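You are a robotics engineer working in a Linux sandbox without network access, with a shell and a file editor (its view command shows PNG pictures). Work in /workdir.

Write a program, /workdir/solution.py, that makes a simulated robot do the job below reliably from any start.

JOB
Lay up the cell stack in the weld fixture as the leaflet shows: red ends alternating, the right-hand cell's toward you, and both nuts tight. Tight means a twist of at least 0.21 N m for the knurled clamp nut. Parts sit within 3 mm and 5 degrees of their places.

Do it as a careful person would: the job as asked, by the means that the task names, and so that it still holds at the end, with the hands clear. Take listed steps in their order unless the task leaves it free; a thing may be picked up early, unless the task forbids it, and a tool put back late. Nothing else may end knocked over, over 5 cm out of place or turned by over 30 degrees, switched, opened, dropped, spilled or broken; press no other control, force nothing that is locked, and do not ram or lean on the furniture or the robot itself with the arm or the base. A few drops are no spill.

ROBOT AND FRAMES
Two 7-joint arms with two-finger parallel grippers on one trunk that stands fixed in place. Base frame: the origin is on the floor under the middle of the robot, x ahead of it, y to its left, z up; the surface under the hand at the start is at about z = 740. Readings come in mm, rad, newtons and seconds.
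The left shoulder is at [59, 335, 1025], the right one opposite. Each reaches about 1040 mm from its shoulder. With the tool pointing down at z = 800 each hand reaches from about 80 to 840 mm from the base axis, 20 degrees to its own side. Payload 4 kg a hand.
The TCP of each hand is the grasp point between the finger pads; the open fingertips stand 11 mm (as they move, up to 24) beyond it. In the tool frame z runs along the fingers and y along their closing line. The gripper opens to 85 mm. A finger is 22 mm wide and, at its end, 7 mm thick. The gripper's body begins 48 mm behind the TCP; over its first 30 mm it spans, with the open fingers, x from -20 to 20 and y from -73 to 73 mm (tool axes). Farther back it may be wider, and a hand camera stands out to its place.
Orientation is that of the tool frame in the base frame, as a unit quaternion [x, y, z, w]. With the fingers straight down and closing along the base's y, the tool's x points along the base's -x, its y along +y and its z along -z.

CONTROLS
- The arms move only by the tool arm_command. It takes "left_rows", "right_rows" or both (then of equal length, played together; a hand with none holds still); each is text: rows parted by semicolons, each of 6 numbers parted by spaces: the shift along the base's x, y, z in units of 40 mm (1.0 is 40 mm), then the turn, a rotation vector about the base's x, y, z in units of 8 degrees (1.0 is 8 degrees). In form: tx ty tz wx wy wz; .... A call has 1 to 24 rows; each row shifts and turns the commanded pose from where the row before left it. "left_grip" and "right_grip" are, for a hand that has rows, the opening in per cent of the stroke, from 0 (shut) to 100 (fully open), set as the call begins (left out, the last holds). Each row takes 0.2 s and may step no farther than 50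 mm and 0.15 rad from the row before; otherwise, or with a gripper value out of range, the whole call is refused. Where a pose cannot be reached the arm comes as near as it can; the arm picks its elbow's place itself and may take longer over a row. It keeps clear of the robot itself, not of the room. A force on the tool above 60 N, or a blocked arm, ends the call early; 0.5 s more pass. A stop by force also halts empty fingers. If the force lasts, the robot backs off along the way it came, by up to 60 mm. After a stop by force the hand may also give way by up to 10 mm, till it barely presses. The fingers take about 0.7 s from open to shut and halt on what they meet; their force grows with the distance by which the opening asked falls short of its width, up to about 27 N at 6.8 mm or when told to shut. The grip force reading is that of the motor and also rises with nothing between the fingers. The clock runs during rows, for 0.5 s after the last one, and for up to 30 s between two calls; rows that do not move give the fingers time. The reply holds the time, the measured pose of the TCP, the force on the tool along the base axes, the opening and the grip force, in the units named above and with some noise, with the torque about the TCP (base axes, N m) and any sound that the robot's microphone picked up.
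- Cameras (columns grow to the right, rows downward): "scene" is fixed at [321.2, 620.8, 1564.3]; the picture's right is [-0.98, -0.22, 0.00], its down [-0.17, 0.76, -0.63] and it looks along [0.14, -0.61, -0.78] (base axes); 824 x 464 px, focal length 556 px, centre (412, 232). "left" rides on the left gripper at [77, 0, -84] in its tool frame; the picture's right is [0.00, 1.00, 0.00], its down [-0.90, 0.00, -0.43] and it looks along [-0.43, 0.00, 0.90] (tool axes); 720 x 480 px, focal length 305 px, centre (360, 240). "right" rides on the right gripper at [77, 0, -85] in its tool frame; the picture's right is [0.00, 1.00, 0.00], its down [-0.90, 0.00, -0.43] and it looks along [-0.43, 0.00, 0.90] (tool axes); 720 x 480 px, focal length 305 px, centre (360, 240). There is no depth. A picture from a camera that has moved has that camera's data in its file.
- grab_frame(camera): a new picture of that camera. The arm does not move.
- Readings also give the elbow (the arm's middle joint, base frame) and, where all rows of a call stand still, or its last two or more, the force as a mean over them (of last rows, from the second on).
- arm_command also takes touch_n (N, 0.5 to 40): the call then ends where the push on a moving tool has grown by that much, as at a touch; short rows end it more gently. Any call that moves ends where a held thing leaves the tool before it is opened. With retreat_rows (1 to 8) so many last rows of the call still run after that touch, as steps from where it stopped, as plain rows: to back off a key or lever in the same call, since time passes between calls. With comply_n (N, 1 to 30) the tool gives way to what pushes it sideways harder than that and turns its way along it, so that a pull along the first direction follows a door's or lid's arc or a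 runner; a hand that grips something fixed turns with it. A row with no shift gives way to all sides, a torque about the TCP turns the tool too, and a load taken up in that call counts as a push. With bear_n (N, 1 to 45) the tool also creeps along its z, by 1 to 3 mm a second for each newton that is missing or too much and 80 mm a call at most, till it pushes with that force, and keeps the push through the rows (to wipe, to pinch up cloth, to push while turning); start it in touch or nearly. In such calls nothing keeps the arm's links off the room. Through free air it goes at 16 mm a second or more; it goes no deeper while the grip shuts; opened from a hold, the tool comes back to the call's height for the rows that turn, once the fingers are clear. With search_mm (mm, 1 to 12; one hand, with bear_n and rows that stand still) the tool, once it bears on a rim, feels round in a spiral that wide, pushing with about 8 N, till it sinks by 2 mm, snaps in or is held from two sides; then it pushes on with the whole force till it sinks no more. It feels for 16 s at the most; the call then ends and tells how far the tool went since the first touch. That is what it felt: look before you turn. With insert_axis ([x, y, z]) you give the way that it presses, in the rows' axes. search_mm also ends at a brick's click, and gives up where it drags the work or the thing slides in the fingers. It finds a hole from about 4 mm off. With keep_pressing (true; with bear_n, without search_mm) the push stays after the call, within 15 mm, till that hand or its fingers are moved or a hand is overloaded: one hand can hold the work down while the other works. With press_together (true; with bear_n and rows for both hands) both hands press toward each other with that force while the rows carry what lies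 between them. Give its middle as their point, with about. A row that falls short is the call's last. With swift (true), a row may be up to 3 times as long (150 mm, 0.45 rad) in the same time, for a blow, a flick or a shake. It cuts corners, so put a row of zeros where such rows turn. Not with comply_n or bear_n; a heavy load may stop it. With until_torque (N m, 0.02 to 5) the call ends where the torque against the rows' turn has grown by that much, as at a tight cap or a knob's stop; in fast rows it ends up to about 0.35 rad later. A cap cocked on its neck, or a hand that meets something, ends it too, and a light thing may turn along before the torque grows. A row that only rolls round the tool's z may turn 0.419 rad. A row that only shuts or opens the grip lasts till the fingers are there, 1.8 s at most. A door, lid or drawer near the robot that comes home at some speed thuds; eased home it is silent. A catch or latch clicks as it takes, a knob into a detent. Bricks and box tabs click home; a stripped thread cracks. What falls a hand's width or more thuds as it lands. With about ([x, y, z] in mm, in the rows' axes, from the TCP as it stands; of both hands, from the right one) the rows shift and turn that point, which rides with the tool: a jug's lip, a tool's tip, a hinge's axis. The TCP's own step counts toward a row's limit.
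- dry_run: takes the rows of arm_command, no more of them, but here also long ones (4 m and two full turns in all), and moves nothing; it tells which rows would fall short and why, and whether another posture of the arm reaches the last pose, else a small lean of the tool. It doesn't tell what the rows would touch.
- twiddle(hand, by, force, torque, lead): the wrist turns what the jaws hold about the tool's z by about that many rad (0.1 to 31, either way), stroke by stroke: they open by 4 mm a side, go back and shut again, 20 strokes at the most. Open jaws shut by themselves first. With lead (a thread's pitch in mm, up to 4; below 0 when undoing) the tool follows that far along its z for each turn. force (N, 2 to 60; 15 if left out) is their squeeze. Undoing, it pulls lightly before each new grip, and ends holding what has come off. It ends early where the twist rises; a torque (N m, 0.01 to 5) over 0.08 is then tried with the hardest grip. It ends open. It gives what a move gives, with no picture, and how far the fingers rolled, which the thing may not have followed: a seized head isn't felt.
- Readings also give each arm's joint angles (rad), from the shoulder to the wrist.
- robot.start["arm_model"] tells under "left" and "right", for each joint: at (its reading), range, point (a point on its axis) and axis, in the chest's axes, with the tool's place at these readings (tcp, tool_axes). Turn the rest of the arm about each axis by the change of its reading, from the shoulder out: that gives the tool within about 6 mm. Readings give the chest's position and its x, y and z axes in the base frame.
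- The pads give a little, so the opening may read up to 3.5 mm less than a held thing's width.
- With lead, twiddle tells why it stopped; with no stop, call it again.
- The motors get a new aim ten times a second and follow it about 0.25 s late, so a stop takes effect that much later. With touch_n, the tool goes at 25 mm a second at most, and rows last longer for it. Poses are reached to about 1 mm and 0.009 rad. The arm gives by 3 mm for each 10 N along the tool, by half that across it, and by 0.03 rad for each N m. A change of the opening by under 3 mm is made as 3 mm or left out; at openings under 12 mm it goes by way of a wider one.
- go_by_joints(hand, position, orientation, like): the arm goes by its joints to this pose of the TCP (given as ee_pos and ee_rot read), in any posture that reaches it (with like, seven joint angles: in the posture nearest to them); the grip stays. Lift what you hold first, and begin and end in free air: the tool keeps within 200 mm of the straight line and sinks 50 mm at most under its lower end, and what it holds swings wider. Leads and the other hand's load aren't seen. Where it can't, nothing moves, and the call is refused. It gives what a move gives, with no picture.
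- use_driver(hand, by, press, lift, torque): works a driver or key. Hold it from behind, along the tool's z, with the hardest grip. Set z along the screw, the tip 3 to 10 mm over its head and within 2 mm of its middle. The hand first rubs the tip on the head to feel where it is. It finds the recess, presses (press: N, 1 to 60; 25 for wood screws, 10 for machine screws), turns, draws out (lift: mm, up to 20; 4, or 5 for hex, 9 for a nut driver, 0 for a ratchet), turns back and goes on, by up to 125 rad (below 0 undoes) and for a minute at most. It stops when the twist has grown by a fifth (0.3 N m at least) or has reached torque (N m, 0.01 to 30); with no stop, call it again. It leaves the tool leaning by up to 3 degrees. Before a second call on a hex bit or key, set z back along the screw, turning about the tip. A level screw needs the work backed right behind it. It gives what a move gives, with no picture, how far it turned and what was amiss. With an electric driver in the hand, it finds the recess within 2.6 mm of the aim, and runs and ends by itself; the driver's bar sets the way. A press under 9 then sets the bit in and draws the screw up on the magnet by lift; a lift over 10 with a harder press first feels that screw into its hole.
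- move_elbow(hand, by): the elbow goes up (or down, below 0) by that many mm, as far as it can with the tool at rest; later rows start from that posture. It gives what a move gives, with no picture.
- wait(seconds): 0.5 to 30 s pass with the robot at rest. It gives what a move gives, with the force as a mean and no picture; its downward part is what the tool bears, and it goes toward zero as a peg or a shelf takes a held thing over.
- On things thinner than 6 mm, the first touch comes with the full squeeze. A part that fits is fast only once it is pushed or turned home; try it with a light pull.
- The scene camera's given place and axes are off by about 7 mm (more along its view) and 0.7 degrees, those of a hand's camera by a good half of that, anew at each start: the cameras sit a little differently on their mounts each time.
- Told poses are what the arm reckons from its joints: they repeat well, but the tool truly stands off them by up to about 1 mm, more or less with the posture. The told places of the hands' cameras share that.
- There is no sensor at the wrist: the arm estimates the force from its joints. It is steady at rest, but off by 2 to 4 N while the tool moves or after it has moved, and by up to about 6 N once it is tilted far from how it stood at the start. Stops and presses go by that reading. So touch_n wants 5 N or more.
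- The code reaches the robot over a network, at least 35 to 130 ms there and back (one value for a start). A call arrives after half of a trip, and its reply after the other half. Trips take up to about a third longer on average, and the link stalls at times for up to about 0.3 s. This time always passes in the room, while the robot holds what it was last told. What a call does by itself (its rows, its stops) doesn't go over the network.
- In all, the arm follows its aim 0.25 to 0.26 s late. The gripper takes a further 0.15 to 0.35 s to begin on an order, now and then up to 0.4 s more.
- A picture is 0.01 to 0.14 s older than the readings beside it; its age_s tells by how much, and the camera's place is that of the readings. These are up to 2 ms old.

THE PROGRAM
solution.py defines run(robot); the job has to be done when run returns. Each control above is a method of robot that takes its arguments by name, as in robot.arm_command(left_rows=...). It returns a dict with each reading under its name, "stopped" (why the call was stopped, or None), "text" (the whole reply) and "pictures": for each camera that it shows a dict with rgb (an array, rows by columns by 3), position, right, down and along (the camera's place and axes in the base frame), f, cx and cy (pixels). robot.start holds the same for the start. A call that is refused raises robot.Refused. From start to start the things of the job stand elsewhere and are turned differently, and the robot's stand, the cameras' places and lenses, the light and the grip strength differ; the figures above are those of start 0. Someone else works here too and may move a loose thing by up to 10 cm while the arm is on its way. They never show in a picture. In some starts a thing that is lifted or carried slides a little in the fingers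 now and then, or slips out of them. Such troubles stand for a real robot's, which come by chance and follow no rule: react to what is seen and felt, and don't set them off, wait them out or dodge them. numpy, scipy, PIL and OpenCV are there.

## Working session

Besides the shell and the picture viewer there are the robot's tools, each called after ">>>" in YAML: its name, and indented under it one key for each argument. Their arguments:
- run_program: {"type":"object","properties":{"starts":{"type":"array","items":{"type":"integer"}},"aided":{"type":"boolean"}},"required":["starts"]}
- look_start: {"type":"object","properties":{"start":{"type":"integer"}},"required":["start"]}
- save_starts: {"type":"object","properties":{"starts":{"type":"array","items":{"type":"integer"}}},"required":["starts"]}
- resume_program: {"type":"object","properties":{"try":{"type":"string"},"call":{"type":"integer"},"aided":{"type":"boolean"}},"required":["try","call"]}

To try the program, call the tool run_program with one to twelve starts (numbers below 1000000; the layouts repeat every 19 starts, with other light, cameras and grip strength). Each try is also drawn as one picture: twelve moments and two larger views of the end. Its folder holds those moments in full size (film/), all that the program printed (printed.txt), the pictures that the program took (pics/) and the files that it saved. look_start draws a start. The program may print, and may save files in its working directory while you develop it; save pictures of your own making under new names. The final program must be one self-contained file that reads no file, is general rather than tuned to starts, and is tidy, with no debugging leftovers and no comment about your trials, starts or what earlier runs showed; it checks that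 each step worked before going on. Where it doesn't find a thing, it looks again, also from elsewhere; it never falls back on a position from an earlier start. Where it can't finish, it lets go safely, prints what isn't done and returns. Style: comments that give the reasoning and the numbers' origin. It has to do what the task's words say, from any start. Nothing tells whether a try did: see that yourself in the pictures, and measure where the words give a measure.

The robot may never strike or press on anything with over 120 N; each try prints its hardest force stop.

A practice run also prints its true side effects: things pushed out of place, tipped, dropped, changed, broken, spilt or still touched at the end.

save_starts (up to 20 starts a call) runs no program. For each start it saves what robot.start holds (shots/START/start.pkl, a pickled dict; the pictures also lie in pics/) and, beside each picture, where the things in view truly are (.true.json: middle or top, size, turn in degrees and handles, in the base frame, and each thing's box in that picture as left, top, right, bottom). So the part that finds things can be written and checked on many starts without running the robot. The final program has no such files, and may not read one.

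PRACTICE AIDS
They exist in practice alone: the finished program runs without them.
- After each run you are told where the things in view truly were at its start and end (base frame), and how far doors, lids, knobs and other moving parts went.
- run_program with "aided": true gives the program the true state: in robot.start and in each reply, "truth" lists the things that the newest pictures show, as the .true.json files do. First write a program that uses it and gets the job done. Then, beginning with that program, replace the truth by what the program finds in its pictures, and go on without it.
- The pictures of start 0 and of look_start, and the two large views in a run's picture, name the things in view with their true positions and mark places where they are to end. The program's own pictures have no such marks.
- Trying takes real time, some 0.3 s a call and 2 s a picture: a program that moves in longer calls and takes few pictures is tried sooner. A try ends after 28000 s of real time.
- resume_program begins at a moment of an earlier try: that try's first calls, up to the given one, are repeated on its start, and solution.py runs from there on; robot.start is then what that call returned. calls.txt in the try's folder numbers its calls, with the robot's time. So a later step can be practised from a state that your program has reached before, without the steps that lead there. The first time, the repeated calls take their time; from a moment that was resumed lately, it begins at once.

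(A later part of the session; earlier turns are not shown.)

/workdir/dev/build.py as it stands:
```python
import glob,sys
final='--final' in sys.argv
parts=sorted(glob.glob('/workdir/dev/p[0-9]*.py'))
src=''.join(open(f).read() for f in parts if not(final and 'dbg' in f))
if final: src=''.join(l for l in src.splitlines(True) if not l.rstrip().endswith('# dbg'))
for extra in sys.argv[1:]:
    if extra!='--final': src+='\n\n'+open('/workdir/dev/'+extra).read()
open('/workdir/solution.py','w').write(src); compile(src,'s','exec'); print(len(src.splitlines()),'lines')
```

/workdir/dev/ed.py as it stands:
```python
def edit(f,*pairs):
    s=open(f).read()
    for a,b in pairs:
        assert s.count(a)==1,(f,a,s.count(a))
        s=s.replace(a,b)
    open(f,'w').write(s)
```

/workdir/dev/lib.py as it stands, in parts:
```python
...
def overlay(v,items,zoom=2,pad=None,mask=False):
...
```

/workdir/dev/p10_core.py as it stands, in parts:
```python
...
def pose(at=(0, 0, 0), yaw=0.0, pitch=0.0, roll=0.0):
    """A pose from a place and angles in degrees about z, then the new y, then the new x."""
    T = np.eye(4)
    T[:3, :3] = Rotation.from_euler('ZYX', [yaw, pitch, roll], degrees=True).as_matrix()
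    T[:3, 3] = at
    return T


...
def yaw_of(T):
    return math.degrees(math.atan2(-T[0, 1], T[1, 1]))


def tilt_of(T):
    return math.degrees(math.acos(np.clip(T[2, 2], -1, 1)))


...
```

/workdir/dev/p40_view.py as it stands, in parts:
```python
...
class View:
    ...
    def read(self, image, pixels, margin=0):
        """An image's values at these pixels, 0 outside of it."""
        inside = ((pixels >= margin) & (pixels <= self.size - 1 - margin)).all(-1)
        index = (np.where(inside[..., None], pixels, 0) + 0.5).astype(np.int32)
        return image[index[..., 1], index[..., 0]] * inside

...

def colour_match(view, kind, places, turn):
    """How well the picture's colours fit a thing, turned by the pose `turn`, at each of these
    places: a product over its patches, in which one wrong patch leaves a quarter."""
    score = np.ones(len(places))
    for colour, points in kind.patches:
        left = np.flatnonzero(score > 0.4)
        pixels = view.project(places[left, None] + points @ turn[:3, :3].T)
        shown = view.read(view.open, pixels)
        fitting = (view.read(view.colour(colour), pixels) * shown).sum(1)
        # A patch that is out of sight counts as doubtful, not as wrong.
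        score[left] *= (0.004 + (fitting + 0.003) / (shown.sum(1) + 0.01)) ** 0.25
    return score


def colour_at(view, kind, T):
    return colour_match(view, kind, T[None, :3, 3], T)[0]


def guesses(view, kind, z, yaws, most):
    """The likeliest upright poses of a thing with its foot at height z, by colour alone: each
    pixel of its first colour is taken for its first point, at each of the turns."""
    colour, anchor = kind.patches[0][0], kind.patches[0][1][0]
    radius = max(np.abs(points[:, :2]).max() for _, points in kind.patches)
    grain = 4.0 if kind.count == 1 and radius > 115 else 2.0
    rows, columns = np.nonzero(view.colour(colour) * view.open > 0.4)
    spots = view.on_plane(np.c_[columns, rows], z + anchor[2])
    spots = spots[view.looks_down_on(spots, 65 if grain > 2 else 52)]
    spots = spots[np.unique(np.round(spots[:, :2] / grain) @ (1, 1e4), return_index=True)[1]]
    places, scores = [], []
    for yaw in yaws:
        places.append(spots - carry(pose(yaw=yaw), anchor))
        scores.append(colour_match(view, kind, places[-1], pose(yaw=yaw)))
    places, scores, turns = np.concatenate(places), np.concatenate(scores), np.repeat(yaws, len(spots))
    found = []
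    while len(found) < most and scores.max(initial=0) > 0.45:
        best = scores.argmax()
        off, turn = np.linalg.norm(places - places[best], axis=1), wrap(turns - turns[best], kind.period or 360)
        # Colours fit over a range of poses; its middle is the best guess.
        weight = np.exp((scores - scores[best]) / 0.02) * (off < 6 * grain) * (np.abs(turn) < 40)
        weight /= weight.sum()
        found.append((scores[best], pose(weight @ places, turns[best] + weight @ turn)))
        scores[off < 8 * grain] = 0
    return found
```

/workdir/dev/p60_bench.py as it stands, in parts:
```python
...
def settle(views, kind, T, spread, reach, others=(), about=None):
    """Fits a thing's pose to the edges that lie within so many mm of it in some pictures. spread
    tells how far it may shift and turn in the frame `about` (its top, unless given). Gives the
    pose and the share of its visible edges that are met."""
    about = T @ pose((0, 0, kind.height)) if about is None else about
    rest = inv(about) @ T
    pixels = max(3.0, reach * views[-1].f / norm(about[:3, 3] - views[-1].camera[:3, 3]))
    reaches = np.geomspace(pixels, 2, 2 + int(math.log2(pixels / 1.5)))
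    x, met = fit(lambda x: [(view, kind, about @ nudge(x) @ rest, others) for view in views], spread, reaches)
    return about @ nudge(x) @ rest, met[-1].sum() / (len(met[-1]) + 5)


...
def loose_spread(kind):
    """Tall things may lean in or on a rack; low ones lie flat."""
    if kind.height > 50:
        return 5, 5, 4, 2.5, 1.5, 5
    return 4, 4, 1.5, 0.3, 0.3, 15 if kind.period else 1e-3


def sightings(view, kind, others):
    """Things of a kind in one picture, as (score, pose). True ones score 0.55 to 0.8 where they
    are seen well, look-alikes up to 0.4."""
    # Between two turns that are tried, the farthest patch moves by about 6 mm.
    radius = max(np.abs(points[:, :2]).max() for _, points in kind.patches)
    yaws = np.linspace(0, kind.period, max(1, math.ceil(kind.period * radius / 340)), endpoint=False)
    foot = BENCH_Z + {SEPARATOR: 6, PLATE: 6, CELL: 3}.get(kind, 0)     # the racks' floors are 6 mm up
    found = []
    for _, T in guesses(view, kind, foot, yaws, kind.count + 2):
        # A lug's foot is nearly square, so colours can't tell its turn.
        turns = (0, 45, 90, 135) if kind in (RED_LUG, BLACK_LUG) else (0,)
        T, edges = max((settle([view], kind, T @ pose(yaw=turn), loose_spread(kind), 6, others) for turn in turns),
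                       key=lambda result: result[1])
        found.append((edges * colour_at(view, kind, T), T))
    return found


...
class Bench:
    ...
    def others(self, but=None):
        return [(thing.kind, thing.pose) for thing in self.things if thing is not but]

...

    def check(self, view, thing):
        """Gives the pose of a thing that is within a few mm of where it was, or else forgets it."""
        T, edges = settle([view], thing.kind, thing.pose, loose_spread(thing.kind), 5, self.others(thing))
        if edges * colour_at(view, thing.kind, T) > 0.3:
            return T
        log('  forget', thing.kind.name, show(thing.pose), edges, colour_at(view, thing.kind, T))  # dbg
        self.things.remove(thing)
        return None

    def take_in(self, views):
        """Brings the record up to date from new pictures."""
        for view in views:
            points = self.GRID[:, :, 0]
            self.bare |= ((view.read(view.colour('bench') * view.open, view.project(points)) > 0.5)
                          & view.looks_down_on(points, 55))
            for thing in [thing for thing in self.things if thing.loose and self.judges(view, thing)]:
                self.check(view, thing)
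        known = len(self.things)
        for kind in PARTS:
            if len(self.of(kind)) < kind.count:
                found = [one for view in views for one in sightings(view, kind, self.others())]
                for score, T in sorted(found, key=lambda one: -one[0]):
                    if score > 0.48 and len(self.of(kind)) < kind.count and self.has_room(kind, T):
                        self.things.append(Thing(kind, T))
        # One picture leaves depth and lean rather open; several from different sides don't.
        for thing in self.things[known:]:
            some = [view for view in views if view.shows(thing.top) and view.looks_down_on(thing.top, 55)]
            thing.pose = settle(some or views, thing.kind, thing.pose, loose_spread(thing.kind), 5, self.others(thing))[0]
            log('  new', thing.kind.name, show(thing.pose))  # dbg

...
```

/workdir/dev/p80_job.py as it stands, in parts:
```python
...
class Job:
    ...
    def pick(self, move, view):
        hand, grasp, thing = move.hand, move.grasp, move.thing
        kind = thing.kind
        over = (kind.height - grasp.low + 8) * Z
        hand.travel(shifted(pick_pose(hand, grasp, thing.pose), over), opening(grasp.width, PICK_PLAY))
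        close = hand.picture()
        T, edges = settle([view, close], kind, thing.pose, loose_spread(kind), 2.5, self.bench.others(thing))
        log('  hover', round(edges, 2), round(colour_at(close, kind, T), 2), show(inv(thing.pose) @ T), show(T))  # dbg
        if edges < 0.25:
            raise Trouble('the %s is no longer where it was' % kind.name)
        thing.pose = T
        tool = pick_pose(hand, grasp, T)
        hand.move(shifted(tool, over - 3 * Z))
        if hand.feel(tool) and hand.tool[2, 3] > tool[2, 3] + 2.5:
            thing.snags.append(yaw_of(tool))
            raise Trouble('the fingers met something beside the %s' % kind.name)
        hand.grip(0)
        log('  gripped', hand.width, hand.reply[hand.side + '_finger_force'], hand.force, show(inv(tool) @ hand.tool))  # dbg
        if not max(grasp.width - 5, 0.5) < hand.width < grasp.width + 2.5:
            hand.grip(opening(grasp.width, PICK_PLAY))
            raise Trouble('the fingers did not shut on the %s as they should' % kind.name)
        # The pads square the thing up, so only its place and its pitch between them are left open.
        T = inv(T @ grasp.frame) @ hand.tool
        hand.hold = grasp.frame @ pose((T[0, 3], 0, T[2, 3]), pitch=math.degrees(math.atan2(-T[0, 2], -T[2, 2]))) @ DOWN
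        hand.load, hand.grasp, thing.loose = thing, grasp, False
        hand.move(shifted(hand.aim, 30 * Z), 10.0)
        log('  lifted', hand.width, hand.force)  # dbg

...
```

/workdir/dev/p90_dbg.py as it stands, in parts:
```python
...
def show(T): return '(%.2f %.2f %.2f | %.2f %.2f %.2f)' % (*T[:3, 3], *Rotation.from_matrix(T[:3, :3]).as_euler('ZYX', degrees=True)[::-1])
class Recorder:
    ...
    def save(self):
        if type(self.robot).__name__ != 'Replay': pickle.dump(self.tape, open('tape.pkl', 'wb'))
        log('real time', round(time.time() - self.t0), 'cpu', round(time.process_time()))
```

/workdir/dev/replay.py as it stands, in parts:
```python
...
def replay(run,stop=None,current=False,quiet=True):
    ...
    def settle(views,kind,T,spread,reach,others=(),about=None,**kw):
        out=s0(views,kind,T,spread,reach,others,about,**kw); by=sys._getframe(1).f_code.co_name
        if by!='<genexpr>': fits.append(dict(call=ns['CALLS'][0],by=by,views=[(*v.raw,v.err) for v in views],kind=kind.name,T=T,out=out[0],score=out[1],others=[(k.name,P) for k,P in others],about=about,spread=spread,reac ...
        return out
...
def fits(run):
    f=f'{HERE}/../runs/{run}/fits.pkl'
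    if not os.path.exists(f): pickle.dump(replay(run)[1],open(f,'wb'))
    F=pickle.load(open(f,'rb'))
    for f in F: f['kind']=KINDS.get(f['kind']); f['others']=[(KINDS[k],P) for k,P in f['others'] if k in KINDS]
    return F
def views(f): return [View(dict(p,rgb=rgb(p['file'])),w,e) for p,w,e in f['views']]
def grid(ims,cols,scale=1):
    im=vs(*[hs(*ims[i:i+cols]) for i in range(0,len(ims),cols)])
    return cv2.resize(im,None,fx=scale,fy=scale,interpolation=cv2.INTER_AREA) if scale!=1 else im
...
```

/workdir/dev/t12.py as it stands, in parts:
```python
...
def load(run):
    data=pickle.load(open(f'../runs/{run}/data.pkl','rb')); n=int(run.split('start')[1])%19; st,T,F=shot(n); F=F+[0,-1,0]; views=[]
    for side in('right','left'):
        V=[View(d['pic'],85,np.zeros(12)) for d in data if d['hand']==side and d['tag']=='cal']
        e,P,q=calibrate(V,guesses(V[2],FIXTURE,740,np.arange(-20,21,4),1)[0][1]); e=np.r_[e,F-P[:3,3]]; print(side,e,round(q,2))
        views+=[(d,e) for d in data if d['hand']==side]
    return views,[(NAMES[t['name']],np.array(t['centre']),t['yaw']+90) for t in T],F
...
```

>>> run_program:
  starts: [0]

```text
start 0: the program ran to its end; ended at 222 s after 137 calls; force stops 0; side effects: none; picture: runs/009_start0/film.png
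truly, at the start (base frame, mm): prismatic cell middle [632.0, 242.0, 793.0], turned -90.0 degrees; prismatic cell middle [632.0, 184.0, 793.0], turned -90.0 degrees; prismatic cell middle [632.0, 126.0, 793.0], turned -90.0 degrees; prismatic cell middle [632.0, 68.0, 793.0], turned -90.0 degrees; pressure plate middle [642.0, -295.0, 788.0], turned -90.0 degrees; pressure plate middle [642.0, -455.0, 788.0], turned -90.0 degrees; insulating separator middle [642.0, -334.0, 786.0], turned -90.0 degrees; insulating separator middle [642.0, -376.0, 786.0], turned -90.0 degrees; insulating separator middle [642.0, -414.0, 786.0], turned -90.0 degrees; busbar carrier middle [460.0, -378.0, 753.0], turned -84.0 degrees; bridge busbar middle [610.0, 348.0, 750.0], turned 39.0 degrees; bridge busbar middle [417.0, 140.0, 750.0], turned -61.0 degrees; bridge busbar middle [411.0, 274.0, 750.0], turned -160.0 degrees; black pole lug middle [503.0, 74.0, 751.0], turned 20.0 degrees; red pole lug middle [395.0, 17.0, 751.0], turned -57.0 degrees; knurled clamp nut middle [446.0, -43.0, 748.0], turned -20.0 degrees
truly, at the end (base frame, mm): prismatic cell middle [632.0, 242.0, 793.0], turned -90.0 degrees; prismatic cell middle [632.0, 184.0, 793.0], turned -90.0 degrees; prismatic cell middle [632.0, 126.0, 793.0], turned -90.0 degrees; prismatic cell middle [632.0, 68.0, 793.0], turned -90.0 degrees; pressure plate middle [642.0, -295.0, 788.0], turned -90.0 degrees; pressure plate middle [596.0, -51.0, 796.0], turned -90.0 degrees; insulating separator middle [597.0, -145.0, 794.0], turned -90.0 degrees; insulating separator middle [597.0, -115.0, 794.0], turned -90.0 degrees; insulating separator middle [598.0, -84.0, 794.0], turned -90.0 degrees; busbar carrier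 middle [460.0, -378.0, 753.0], turned -84.0 degrees; bridge busbar middle [610.0, 348.0, 750.0], turned 39.0 degrees; bridge busbar middle [417.0, 140.0, 750.0], turned -61.0 degrees; bridge busbar middle [411.0, 274.0, 750.0], turned -160.0 degrees; black pole lug middle [503.0, 74.0, 751.0], turned 20.0 degrees; red pole lug middle [395.0, 17.0, 751.0], turned -57.0 degrees; knurled clamp nut middle [446.0, -43.0, 748.0], turned -20.0 degrees
.06 -0.01 -0.02)
[80 148s]   miss (-0.30 0.05 51.93 | -0.44 -0.04 0.13)
[82 153s]   fed False short 0 (0.99 0.65 -0.27 | 0.14 -0.04 0.04) [-1.7 -0.4  5.4]
[87 159s]   confirm 0.75 (-0.23 -0.22 -0.39 | 0.00 0.05 0.18)
[88 159s] right separator direct_moves right cost 1.0 grasp 0 18 58 (641.17 -335.08 744.90 | -1.80 -0.20 0.08) -> (596.07 -145.11 754.00 | 0.00 0.00 0.06)
[90 161s]   inspect True (0.32 -0.65 -0.95 | -0.22 -0.48 0.06)
[93 165s]   hover 0.72 0.27 (-0.63 0.40 0.78 | 0.01 0.40 -0.22) (640.85 -335.34 744.72 | -2.01 -0.29 -0.08)
[96 170s]   gripped 3.0 22.1 [-0.7  0.4  1.5] (0.17 0.14 0.05 | 0.14 -0.25 -0.25)
[97 171s]   lifted 3.0 [-0.4  0.6 -2.7]
[101 177s]   in hand 0.65 (0.06 0.02 0.08 | 0.00 0.17 -0.04) w 3.0
[101 177s]   anchor 0.58 (-0.82 -0.23 0.07 | -0.05 0.03 -0.02)
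[103 178s]   in hand 0.63 (-0.02 -0.00 0.08 | -0.00 0.00 -0.01) w 3.0
[103 178s]   anchor 0.56 (-0.46 -0.11 0.05 | -0.03 -0.01 -0.01)
[103 178s]   miss (-0.64 -0.20 54.43 | 0.22 0.19 -0.09)
[105 179s]   in hand 0.63 (-0.02 0.00 0.12 | 0.00 -0.03 -0.01) w 3.0
[105 179s]   anchor 0.57 (-0.48 -0.18 0.18 | -0.04 -0.00 -0.03)
[105 179s]   miss (0.64 -0.29 52.62 | -0.29 0.04 0.42)
[107 184s]   fed False short 0 (-0.00 0.54 -1.16 | 0.29 -0.14 -0.16) [-1.1 -0.8  4.8]
[112 190s]   confirm 0.75 (-0.48 -0.68 -0.77 | -0.15 0.09 -0.07)
[113 190s] left plate direct_moves right cost 3.0 grasp 0 18 72 (641.34 -455.26 744.67 | -0.10 -0.13 0.01) -> (595.98 -51.38 754.00 | 0.00 0.00 0.06)
[115 193s]   inspect True (-0.64 -0.02 0.23 | -0.18 0.59 -0.04)
[118 196s]   hover 0.56 0.26 (-0.12 0.13 0.59 | -0.03 0.12 -0.06) (640.59 -455.15 745.49 | -0.32 0.58 -0.09)
[121 200s]   gripped 8.1 26.9 [-0.9 -0.1  1.1] (-0.29 -0.31 0.39 | 0.24 -0.07 -0.07)
[122 202s]   lifted 8.1 [ 0.2  0.9 -4.6]
[126 209s]   in hand 0.47 (-0.20 0.01 0.30 | 0.02 0.09 -0.04) w 8.1
[126 209s]   anchor 0.51 (-0.43 -0.20 0.19 | -0.09 0.01 -0.02)
[128 210s]   in hand 0.47 (-0.02 0.01 0.05 | 0.02 0.01 -0.03) w 8.1
[128 210s]   anchor 0.5 (-0.36 -0.16 0.12 | -0.08 -0.04 -0.03)
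[128 210s]   miss (0.91 -0.73 54.97 | -0.15 -0.01 -0.27)
[130 211s]   in hand 0.46 (0.01 0.01 -0.03 | 0.02 -0.00 -0.02) w 8.1
[130 211s]   anchor 0.5 (-0.52 0.10 0.23 | -0.11 -0.05 -0.01)
[130 211s]   miss (0.16 -0.31 52.01 | -0.11 0.01 0.20)
[132 216s]   fed False short 0 (-0.43 1.28 -0.23 | 0.47 0.38 0.14) [ 0.4 -0.7  4. ]
[137 222s]   confirm 0.57 (-1.10 -0.35 -1.48 | 0.00 0.20 0.30)
Not done: no pressure plate can be reached
[137 222s] real time 136 cpu 36
```

```bash
cd /workdir; grep -n "forget\|new" runs/009_start0/printed.txt; cd dev; cat > t22.py <<'EOF'
from replay import *
run=sys.argv[1]; sel=sys.argv[2]; zoom=float(sys.argv[3]) if len(sys.argv)>3 else 1; pad=int(sys.argv[4]) if len(sys.argv)>4 else None; cols=int(sys.argv[5]) if len(sys.argv)>5 else 2
ims=[]
for f in fits(run):
    call,by,k,score=f['call'],f['by'],f['kind'],f['score']
    if eval(sel):
        v=views(f)[-1]; print(call,by,k.name,show(f['T']),show(f['out']),round(score,2),round(colour_at(v,k,f['out']),2) if k.patches else '')
        ims.append(overlay(v,[(k,f['out'],f['others'])],int(np.ceil(zoom)),pad))
save('../v/m.png',grid(ims[:12],cols,zoom/np.ceil(zoom)))
EOF
python3 t22.py 009_start0 "k is PLATE and call>100 and by in('check','pick','confirm')" 1.3
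```

```text
3:[36 62s]   new cell (630.58 193.55 745.19 | 5.64 0.27 0.01)
4:[36 62s]   new cell (631.05 126.28 744.51 | -0.04 -0.10 -0.10)
5:[36 62s]   new cell (631.27 242.56 744.49 | -0.01 -0.12 -0.05)
6:[36 62s]   new cell (631.25 68.79 744.97 | 0.32 -0.20 -0.02)
7:[36 62s]   new busbar carrier (459.02 -378.18 739.86 | -0.22 0.07 5.92)
8:[36 62s]   new separator (641.11 -376.28 744.71 | 0.86 -0.13 0.02)
9:[36 62s]   new separator (641.17 -335.08 744.90 | -1.80 -0.20 0.08)
10:[36 62s]   new separator (641.29 -415.54 744.79 | -2.06 -0.35 -0.09)
11:[36 62s]   new pressure plate (641.34 -455.26 744.67 | -0.10 -0.13 0.01)
12:[36 62s]   new pressure plate (641.39 -295.48 745.00 | -0.46 -0.14 0.02)
13:[36 62s]   new bridge busbar (410.18 274.30 738.33 | -0.04 0.04 109.94)
14:[36 62s]   new bridge busbar (609.50 348.81 738.24 | -0.13 -0.01 128.78)
15:[36 62s]   new bridge busbar (416.13 140.26 738.51 | -0.07 -0.05 29.32)
16:[36 62s]   new clamp nut (445.31 -43.20 739.61 | -0.00 0.06 -0.00)
17:[36 62s]   new clamp nut (430.94 -165.92 739.49 | -0.01 -0.00 0.00)
18:[36 62s]   new red pole lug (393.40 17.80 739.11 | -0.09 -0.01 34.02)
19:[36 62s]   new black pole lug (502.37 73.91 739.41 | -0.06 -0.06 110.01)
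21:[40 98s]   forget pressure plate (641.39 -295.48 745.00 | -0.46 -0.14 0.02) 0.5800049956019304 0.27234019635512824
115 check pressure plate (641.34 -455.26 744.67 | -0.10 -0.13 0.01) (640.70 -455.29 744.90 | -0.28 0.46 -0.03) 0.58 1.0
115 check pressure plate (640.70 -455.29 744.90 | -0.28 0.46 -0.03) (640.60 -455.25 745.00 | -0.29 0.56 -0.06) 0.58 1.0
118 pick pressure plate (640.70 -455.29 744.90 | -0.28 0.46 -0.03) (640.59 -455.15 745.49 | -0.32 0.58 -0.09) 0.56 0.26
137 confirm pressure plate (595.98 -51.38 754.00 | 0.00 0.00 0.06) (594.88 -51.73 752.52 | 0.00 0.20 0.36) 0.57 0.74
```

View /workdir/v/m.png

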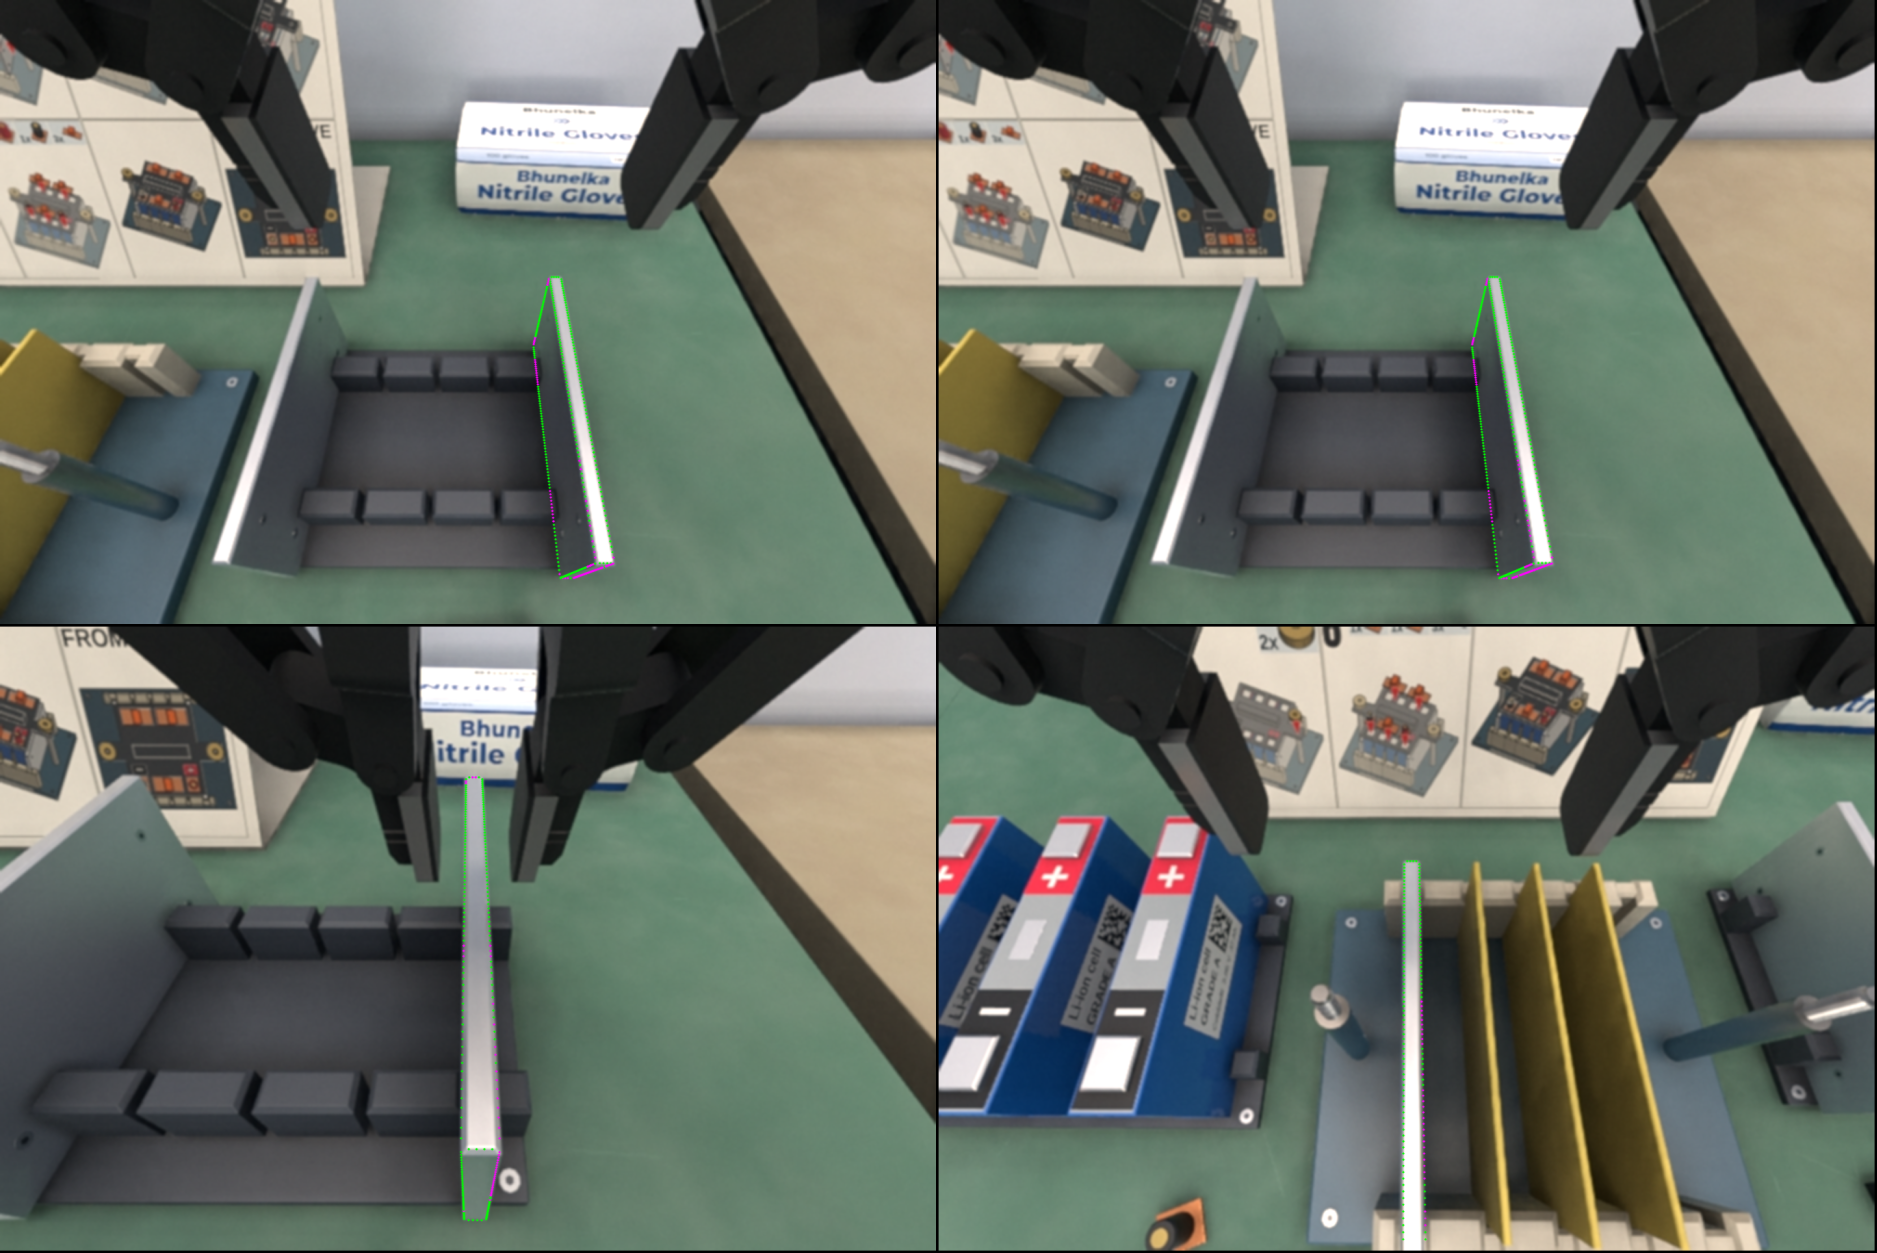

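```bash
cd /workdir/dev; python3 - <<'EOF'
from ed import edit
edit('p40_view.py',
("def colour_match(view, kind, places, turn):","def colour_match(view, patches, places, turn):"),
("    for colour, points in kind.patches:\n        left","    for colour, points in patches:\n        left"),
('''def colour_at(view, kind, T):
    return colour_match(view, kind, T[None, :3, 3], T)[0]
''','''def colour_at(view, kind, T, alone=False):
    """The same at one pose; alone: whatever lies round the thing."""
    patches = [patch for patch in kind.patches if not (alone and patch[0].startswith(('no ', 'bench')))]
    return colour_match(view, patches, T[None, :3, 3], T)[0]
'''),
("scores.append(colour_match(view, kind, places[-1]","scores.append(colour_match(view, kind.patches, places[-1]"),
)
edit('p60_bench.py',
("    pose and the share of its visible edges that are met.\"\"\"","    pose and, for each picture, the share of its visible edges that are met.\"\"\""),
("met[-1].sum() / (len(met[-1]) + 5)\n","np.array([m.sum() / (len(m) + 5) for m in met])\n"),
('''        T, edges = max((settle([view], kind, T @ pose(yaw=turn), loose_spread(kind), 6, others) for turn in turns),
                       key=lambda result: result[1])
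        found.append((edges * colour_at(view, kind, T), T))
''','''        T, edges = best_fit([view], kind, [T @ pose(yaw=turn) for turn in turns], others)
        found.append((edges * colour_at(view, kind, T), T))
'''),
('''def sightings(view''','''def best_fit(views, kind, starts, others):
    """The best of the fits of a loose thing from some starting poses, and its score."""
    fits = [settle(views, kind, T, loose_spread(kind), 6, others) for T in starts]
    return max(((T, met.mean()) for T, met in fits), key=lambda one: one[1])


def sightings(view'''),
('''        T, edges = settle([view], thing.kind, thing.pose, loose_spread(thing.kind), 5, self.others(thing))
        if edges * colour_at(view, thing.kind, T) > 0.3:
''','''        T, edges = self.refit([view], thing)
        if edges * colour_at(view, thing.kind, T, alone=True) > 0.3:
'''),
("edges, colour_at(view, thing.kind, T))  # dbg","edges, colour_at(view, thing.kind, T, True))  # dbg"),
('''    def check(self''','''    def refit(self, views, thing):
        """A tall thing's foot is easily taken for an edge of its rack, so upright is tried too."""
        upright = pose(thing.top - thing.kind.height * Z, yaw_of(thing.pose))
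        starts = [thing.pose, upright] if tilt_of(thing.pose) > 1 else [thing.pose]
        return best_fit(views, thing.kind, starts, self.others(thing))

    def check(self'''),
("settle(some or views, thing.kind, thing.pose, loose_spread(thing.kind), 5, self.others(thing))[0]","self.refit(some or views, thing)[0]"),
)
s=open('p80_job.py').read()
s=s.replace("T, edges = settle([view, close]","T, (_, edges) = settle([view, close]").replace("T, edges = settle([view]","T, (edges,) = settle([view]").replace("colour_at(close, kind, T)","colour_at(close, kind, T, True)")
open('p80_job.py','w').write(s)
EOF
sed -i "s/round(score,2),round(colour_at(v,k,f\['out'\]),2)/np.round(score,2),round(colour_at(v,k,f['out'],True),2)/" t22.py
sed -i "s/if by!='<genexpr>': fits.append/if by=='best_fit': by=sys._getframe(2).f_code.co_name; by=sys._getframe(3).f_code.co_name if by=='refit' else by\n        if by not in('<genexpr>','sightings'): fits.append/" replay.py; python3 build.py
```

```text
1387 lines
```

>>> run_program:
  starts: [0]

```text
start 0: the program ran to its end; ended at 338 s after 226 calls; force stops 0; side effects: st cell1 is still touched; picture: runs/010_start0/film.png
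truly, at the start (base frame, mm): prismatic cell middle [632.0, 242.0, 793.0], turned -90.0 degrees; prismatic cell middle [632.0, 184.0, 793.0], turned -90.0 degrees; prismatic cell middle [632.0, 126.0, 793.0], turned -90.0 degrees; prismatic cell middle [632.0, 68.0, 793.0], turned -90.0 degrees; pressure plate middle [642.0, -295.0, 788.0], turned -90.0 degrees; pressure plate middle [642.0, -455.0, 788.0], turned -90.0 degrees; insulating separator middle [642.0, -334.0, 786.0], turned -90.0 degrees; insulating separator middle [642.0, -376.0, 786.0], turned -90.0 degrees; insulating separator middle [642.0, -414.0, 786.0], turned -90.0 degrees; busbar carrier middle [460.0, -378.0, 753.0], turned -84.0 degrees; bridge busbar middle [610.0, 348.0, 750.0], turned 39.0 degrees; bridge busbar middle [417.0, 140.0, 750.0], turned -61.0 degrees; bridge busbar middle [411.0, 274.0, 750.0], turned -160.0 degrees; black pole lug middle [503.0, 74.0, 751.0], turned 20.0 degrees; red pole lug middle [395.0, 17.0, 751.0], turned -57.0 degrees; knurled clamp nut middle [446.0, -43.0, 748.0], turned -20.0 degrees
truly, at the end (base frame, mm): prismatic cell middle [632.0, 242.0, 793.0], turned -90.0 degrees; prismatic cell middle [629.0, 183.0, 807.0], turned -90.0 degrees; prismatic cell middle [598.0, -161.0, 801.0], turned 90.0 degrees; prismatic cell middle [597.0, -100.0, 801.0], turned 90.0 degrees; pressure plate middle [596.0, -179.0, 796.0], turned -90.0 degrees; pressure plate middle [596.0, -52.0, 796.0], turned -90.0 degrees; insulating separator middle [597.0, -146.0, 794.0], turned -90.0 degrees; insulating separator middle [598.0, -115.0, 794.0], turned -90.0 degrees; insulating separator middle [598.0, -84.0, 794.0], turned -90.0 degrees; busbar carrier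 middle [460.0, -378.0, 753.0], turned -84.0 degrees; bridge busbar middle [610.0, 348.0, 750.0], turned 39.0 degrees; bridge busbar middle [417.0, 140.0, 750.0], turned -61.0 degrees; bridge busbar middle [411.0, 274.0, 750.0], turned -160.0 degrees; black pole lug middle [503.0, 74.0, 751.0], turned 20.0 degrees; red pole lug middle [395.0, 17.0, 751.0], turned -57.0 degrees; knurled clamp nut middle [446.0, -43.0, 748.0], turned -20.0 degrees
26.3
[175 269s]   anchor 0.63 (-0.65 -0.04 -0.23 | 0.08 0.08 -0.04)
[177 270s]   in hand 0.59 (0.00 0.02 0.01 | -0.01 0.01 0.04) w 26.3
[177 270s]   anchor 0.64 (-0.68 -0.04 -0.04 | 0.07 0.08 -0.04)
[177 270s]   miss (-0.03 -0.37 90.34 | -0.03 0.03 0.13)
[179 276s]   fed False short 4 (0.58 -0.39 3.55 | -0.14 -0.02 0.05) [-0.5  0.7 -6.6]
[184 282s]   confirm 0.55 (0.32 -0.47 -1.83 | 0.00 -0.55 -0.24)
[185 282s] cell 1 from the right direct_moves right cost 0.4 grasp 0 12 77 (630.73 126.06 744.89 | -0.02 0.04 -0.11) -> (596.11 -160.35 754.00 | 0.00 0.00 -179.87)
[188 289s]   inspect True (-0.49 -0.61 -0.00 | -0.16 0.04 0.21)
[191 292s]   hover 0.47 0.91 (0.13 0.23 0.50 | 0.20 -0.11 -0.01) (630.36 125.68 745.38 | 0.03 -0.04 0.09)
[194 296s]   gripped 26.3 26.3 [0.1 0.9 1.6] (-0.43 0.21 -0.36 | -0.17 0.10 0.22)
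[195 298s]   lifted 26.3 [-0.8  0.8 -9.8]
[200 309s]   in hand 0.62 (0.03 -0.03 0.27 | -0.01 -0.04 0.35) w 26.3
[200 309s]   anchor 0.58 (-0.39 -0.11 -0.34 | 0.05 0.01 -0.01)
[202 310s]   in hand 0.61 (-0.01 0.00 -0.00 | 0.04 -0.01 0.06) w 26.3
[202 310s]   anchor 0.6 (-0.49 0.03 -0.23 | 0.08 0.01 -0.05)
[202 310s]   miss (-0.87 0.35 91.03 | 0.05 0.03 0.16)
[204 311s]   in hand 0.61 (0.01 -0.00 0.00 | 0.03 0.01 0.01) w 26.3
[204 311s]   anchor 0.65 (-0.79 -0.30 -0.30 | 0.08 0.01 0.01)
[204 311s]   miss (0.63 -0.06 86.77 | 0.09 -0.01 0.12)
[206 317s]   fed False short 8 (0.30 0.28 7.48 | 0.01 -0.09 0.06) [-0.3  0.2 -6. ]
[211 322s]   confirm 0.54 (0.39 0.28 -1.74 | 0.01 -0.51 0.12)
[212 322s]   not allowed left [626.98 242.28 847.45  -0.01 -12.21   0.02] [ 592.09 -130.03  856.57    0.03  -12.      0.13]
[213 322s]   not allowed left [626.96 184.31 847.73   0.05 -12.25  -0.04] [ 592.09 -130.03  856.57    0.03  -12.      0.13]
[214 322s]   not allowed left [624.74 242.28 847.9   -0.01 -18.21   0.02] [ 589.85 -130.03  857.04    0.04  -18.      0.13]
[215 322s]   not allowed left [624.72 184.31 848.19   0.04 -18.25  -0.04] [ 589.85 -130.03  857.04    0.04  -18.      0.13]
[216 322s] cell 2 from the right direct_moves right cost 1.9 grasp 0 18 77 (631.36 184.40 745.17 | 0.05 -0.25 -0.03) -> (596.04 -130.02 754.00 | 0.00 0.00 0.13)
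[219 330s]   inspect True (-0.75 -0.87 -0.28 | -0.15 0.38 0.06)
[222 333s]   hover 0.44 0.85 (-0.14 -0.05 0.34 | 0.04 0.00 0.08) (630.47 183.49 745.22 | -0.06 0.14 0.11)
[225 337s]   gripped 26.3 26.6 [-0.7  1.6  2.3] (0.26 -0.17 0.36 | -0.05 0.14 -0.10)
Not done: the right arm fell short of its aim
[226 338s] real time 195 cpu 34
```

```bash
cd /workdir/dev; cat > tape.py <<'EOF'
import pickle,sys,numpy as np
T=pickle.load(open(f'/workdir/runs/{sys.argv[1]}/tape.pkl','rb'))
for i in sys.argv[2:]:
    n,k,r=T[int(i)]; print('---',i,n,{a:(b if not isinstance(b,str) else b[:150]+'...%d rows'%(b.count(';')+1)) for a,b in k.items()}); print(r if isinstance(r,str) else r['text'])
EOF
python3 tape.py 010_start0 212 216 225 226; sed -n 150,175p ../runs/010_start0/printed.txt | head -0; grep -n "cell 3" -A14 ../runs/010_start0/printed.txt; python3 - <<'EOF'
import pickle
st=pickle.load(open('/workdir/shots/0/start.pkl','rb')); print(st['arm_model'])
EOF
```

```text
--- 212 dry_run {'left_rows': '3.712268 -1.971463 -1.836937 0.065697 -0.761358 -1.247636;3.712268 -1.971463 -1.836937 0.198023 -0.761504 -1.233481;0.000000 0.000000 -0.694995 0.0000...12 rows'}
left hand would fall short: row 8, 9, 10, 11, 12 (row 8: the arm would meet the other arm; short by 57.0 mm and 0.0 rad; no clear posture reaches the last pose from here; it does with the tool turned by [-0.262, 0.0, -0.052] rad about the base axes)
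--- 216 dry_run {'right_rows': '0.198241 1.077030 -0.080799 -0.037594 -0.287076 2.818949;0.396481 2.154060 -0.161598 -0.427716 -0.568808 5.621455;0.396481 2.154060 -0.161598 -0.89312...15 rows'}
every row is in reach
--- 225 arm_command {'right_rows': '0.000000 0.000000 0.000000 0.000000 0.000000 0.000000...1 rows', 'right_grip': 0.0}
t: 336.9
left_ee_pos: [332.8, 399.7, 1051.2]
left_ee_rot: [-0.173, 0.985, -0.002, -0.003]
left_wrist_force: [-0.6, 0.6, -1.7]
left_mean force: [-0.75, 0.36, -1.68]
left_ft_torque: [-0.16, -0.07, -0.04]
left_width: 85.1
left_finger_force: 0.1
left_joint angles: [-0.438, -0.042, -0.169, 1.883, -0.01, 1.306, 3.065]
left_elbow: [41.0, 327.1, 1445.0]
right_ee_pos: [626.5, 183.4, 848.7]
right_ee_rot: [-0.002, 0.988, 0.0, 0.154]
right_wrist_force: [-0.7, 1.6, 2.3]
right_mean force: [-0.59, 1.51, 1.29]
right_ft_torque: [-0.19, -0.07, 0.34]
right_width: 26.3
right_finger_force: 26.6
right_joint angles: [0.661, 1.255, -0.813, 0.539, 1.037, 1.351, 2.061]
right_elbow: [379.1, -91.2, 1160.0]
right joints allow a turn about the tool's z of: [5.236, -0.873]
chest position: [0.1, -0.0, 1024.8]
chest axes: [[1.0, 0.0, 0.0], [0.0, 1.0, 0.0], [0.0, 0.0, 1.0]]
--- 226 arm_command {'right_rows': '0.000000 0.000000 0.093750 0.000000 -0.000000 0.000000;0.000000 0.000000 0.187500 0.000000 0.000000 0.000000;0.000000 0.000000 0.187500 0.000000 0.000...5 rows'}
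t: 338.4
left_ee_pos: [332.9, 399.8, 1051.1]
left_ee_rot: [-0.173, 0.985, -0.002, -0.003]
left_wrist_force: [-0.6, 0.4, -1.6]
left_ft_torque: [-0.14, -0.07, -0.04]
left_width: 85.1
left_finger_force: 0.0
left_joint angles: [-0.438, -0.042, -0.169, 1.883, -0.01, 1.306, 3.065]
left_elbow: [41.0, 327.1, 1445.0]
right_ee_pos: [624.0, 182.2, 861.9]
right_ee_rot: [0.0, 0.99, -0.003, 0.145]
right_wrist_force: [0.7, 4.1, -10.7]
right_ft_torque: [0.32, -0.22, 0.11]
right_width: 26.3
right_finger_force: 26.8
right_joint angles: [0.675, 1.251, -0.817, 0.482, 1.016, 1.403, 2.096]
right_elbow: [375.1, -87.0, 1161.0]
right joints allow a turn about the tool's z of: [5.236, -0.873]
chest position: [0.3, 0.1, 1024.8]
chest axes: [[1.0, 0.0, -0.0002], [0.0, 1.0, -0.0001], [0.0002, 0.0001, 1.0]]
92:[161 247s] cell 3 from the right direct_moves right cost 0.4 grasp 0 12 77 (631.07 68.82 745.13 | 0.48 -0.21 0.04) -> (595.97 -99.69 754.00 | 0.00 0.00 -179.87)
93-[163 250s]   inspect True (-0.69 -0.83 -0.02 | -0.56 0.28 0.02)
94-[166 253s]   hover 0.53 0.91 (0.05 -0.08 0.90 | 0.09 -0.15 0.04) (630.43 67.91 746.00 | 0.01 -0.08 0.10)
95-[169 257s]   gripped 26.3 27.1 [0.2 0.1 1.9] (-0.28 0.28 -0.08 | 0.29 -0.10 0.30)
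96-[170 259s]   lifted 26.3 [ 0.1  0.9 -9.4]
97-[175 269s]   in hand 0.59 (0.31 0.12 -0.24 | -0.05 0.01 0.11) w 26.3
98-[175 269s]   anchor 0.63 (-0.65 -0.04 -0.23 | 0.08 0.08 -0.04)
99-[177 270s]   in hand 0.59 (0.00 0.02 0.01 | -0.01 0.01 0.04) w 26.3
100-[177 270s]   anchor 0.64 (-0.68 -0.04 -0.04 | 0.07 0.08 -0.04)
101-[177 270s]   miss (-0.03 -0.37 90.34 | -0.03 0.03 0.13)
102-[179 276s]   fed False short 4 (0.58 -0.39 3.55 | -0.14 -0.02 0.05) [-0.5  0.7 -6.6]
103-[184 282s]   confirm 0.55 (0.32 -0.47 -1.83 | 0.00 -0.55 -0.24)
104-[185 282s] cell 1 from the right direct_moves right cost 0.4 grasp 0 12 77 (630.73 126.06 744.89 | -0.02 0.04 -0.11) -> (596.11 -160.35 754.00 | 0.00 0.00 -179.87)
105-[188 289s]   inspect True (-0.49 -0.61 -0.00 | -0.16 0.04 0.21)
106-[191 292s]   hover 0.47 0.91 (0.13 0.23 0.50 | 0.20 -0.11 -0.01) (630.36 125.68 745.38 | 0.03 -0.04 0.09)
{'left': {'at': [-0.26407, 0.44698, -0.80076, 1.38457, 0.31887, 1.44094, 2.61485], 'range': [[-3.05433, 3.05433], [-2.19911, 2.19911], [-3.05433, 3.05433], [0.03491, 2.53073], [-3.05433, 3.05433], [-2.04204, 2.04204], [-3.05433, 3.05433]], 'point': [[60.0, 330.0, -128.4], [58.6, 335.2, 0.0], [144.7, 365.1, 189.7], [229.7, 383.4, 381.4], [405.5, 274.1, 356.5], [496.1, 221.0, 342.9], [496.2, 220.9, 175.4]], 'axis': [[0.0, 0.0, -1.0], [-0.261, 0.9653, 0.0], [0.4173, 0.1128, 0.9018], [0.4432, 0.841, -0.3103], [0.8569, -0.4991, -0.1288], [0.5034, 0.8641, 0.0006], [0.0008, 0.0002, -1.0]], 'slides': [False, False, False, False, False, False, False], 'tcp': [496.3, 220.9, 33.4], 'tool_axes': [[-1.0, 0.0008, -0.0008], [0.0008, 1.0, 0.0002], [0.0008, 0.0002, -1.0]]}, 'right': {'at': [-0.21031, 0.49026, -0.79849, 1.37951, 0.34889, 1.41529, 2.5604], 'range': [[-3.05433, 3.05433], [-2.19911, 2.19911], [-3.05433, 3.05433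], [0.03491, 2.53073], [-3.05433, 3.05433], [-2.04204, 2.04204], [-3.05433, 3.05433]], 'point': [[60.0, -330.0, -128.4], [58.9, -335.3, 0.0], [154.4, -362.2, 185.6], [248.3, -377.7, 373.3], [417.3, -259.3, 343.2], [504.7, -201.7, 326.8], [504.6, -201.6, 159.3]], 'axis': [[0.0, 0.0, 1.0], [0.2087, 0.978, 0.0], [-0.4605, 0.0983, -0.8822], [-0.4723, 0.8144, 0.3373], [-0.8254, -0.5429, 0.1549], [-0.5496, 0.8355, -0.0004], [-0.0001, 0.0004, 1.0]], 'slides': [False, False, False, False, False, False, False], 'tcp': [504.6, -201.6, 17.3], 'tool_axes': [[-1.0, -0.0006, -0.0001], [-0.0006, 1.0, -0.0004], [0.0001, -0.0004, -1.0]]}}
```

```bash
cd /workdir/dev; cat > t23.py <<'EOF'
from lib import *
import sys
for run in sys.argv[1:]:
    T=pickle.load(open(f'/workdir/runs/{run}/tape.pkl','rb')); prev=T[0][2]; out=[]
    for i,(n,k,r) in enumerate(T):
        if n=='arm_command' and not isinstance(r,str):
            s='left' if 'left_rows' in k else 'right'
            rows=np.array([[float(x) for x in row.split()] for row in k[s+'_rows'].split(';')])
            d=np.array(r[s+'_ee_pos'])-prev[s+'_ee_pos']-rows[:,:3].sum(0)*40
            q=r[s+'_joint angles']
            out.append((q[3],i,s,np.round(d,1),len(rows),round(r['t']-prev['t'],1),np.round(q,2),r['stopped']))
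        if not isinstance(r,str) and 'left_ee_pos' in r: prev=r
    for o in sorted(out,key=lambda o:o[0])[:8]: print(*o)
EOF
python3 t23.py 010_start0
```

```text
0.419 218 right [ 0.1 -0.1  0. ] 6 1.7 [ 0.6   1.11 -0.85  0.42  0.92  1.6   2.24] None
0.428 196 right [-0.6  0.4 -0.1] 6 1.9 [ 0.6   1.06 -0.76  0.43  0.83  1.57  2.26] None
0.464 220 right [-0.1  1.   0.1] 5 1.8 [ 0.68  1.2  -0.84  0.46  1.04  1.44  2.11] None
0.482 226 right [ -2.5  -1.2 -16.8] 5 1.5 [ 0.68  1.25 -0.82  0.48  1.02  1.4   2.1 ] None
0.501 223 right [-0.1  0.  -0. ] 2 1.1 [ 0.67  1.24 -0.82  0.5   1.03  1.39  2.09] None
0.513 221 right [-0.2 -0.2  0.4] 3 1.1 [ 0.67  1.23 -0.82  0.51  1.04  1.38  2.08] None
0.518 22 left [-0.3  0.5  0.3] 16 3.8 [ 0.63  1.03 -0.23  0.52  0.2   1.57  0.83] None
0.539 224 right [ 0.1 -0.4 -0.5] 7 1.9 [ 0.66  1.25 -0.81  0.54  1.04  1.35  2.06] None
```

```bash
cd /workdir; cat > solution.py <<'EOF'
def run(robot):
    def p(tag,r): print(tag,r['t'],r['right_ee_pos'],r['right_joint angles'],r['right_wrist_force'],r['stopped'])
    p('start',robot.start); print(robot.start['text'][-400:])
    for i in range(3): p('wait',robot.wait(seconds=1))
    for i in range(4):
        r=robot.arm_command(right_rows='0 0 0.15 0 0 0;0 0 0.15 0 0 0'); p('up',r)
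    print(r['text'][-500:])
    print(robot.dry_run(right_rows='0 0 0.5 0 0 0')['text'])
EOF
```

```text
(no output)
```

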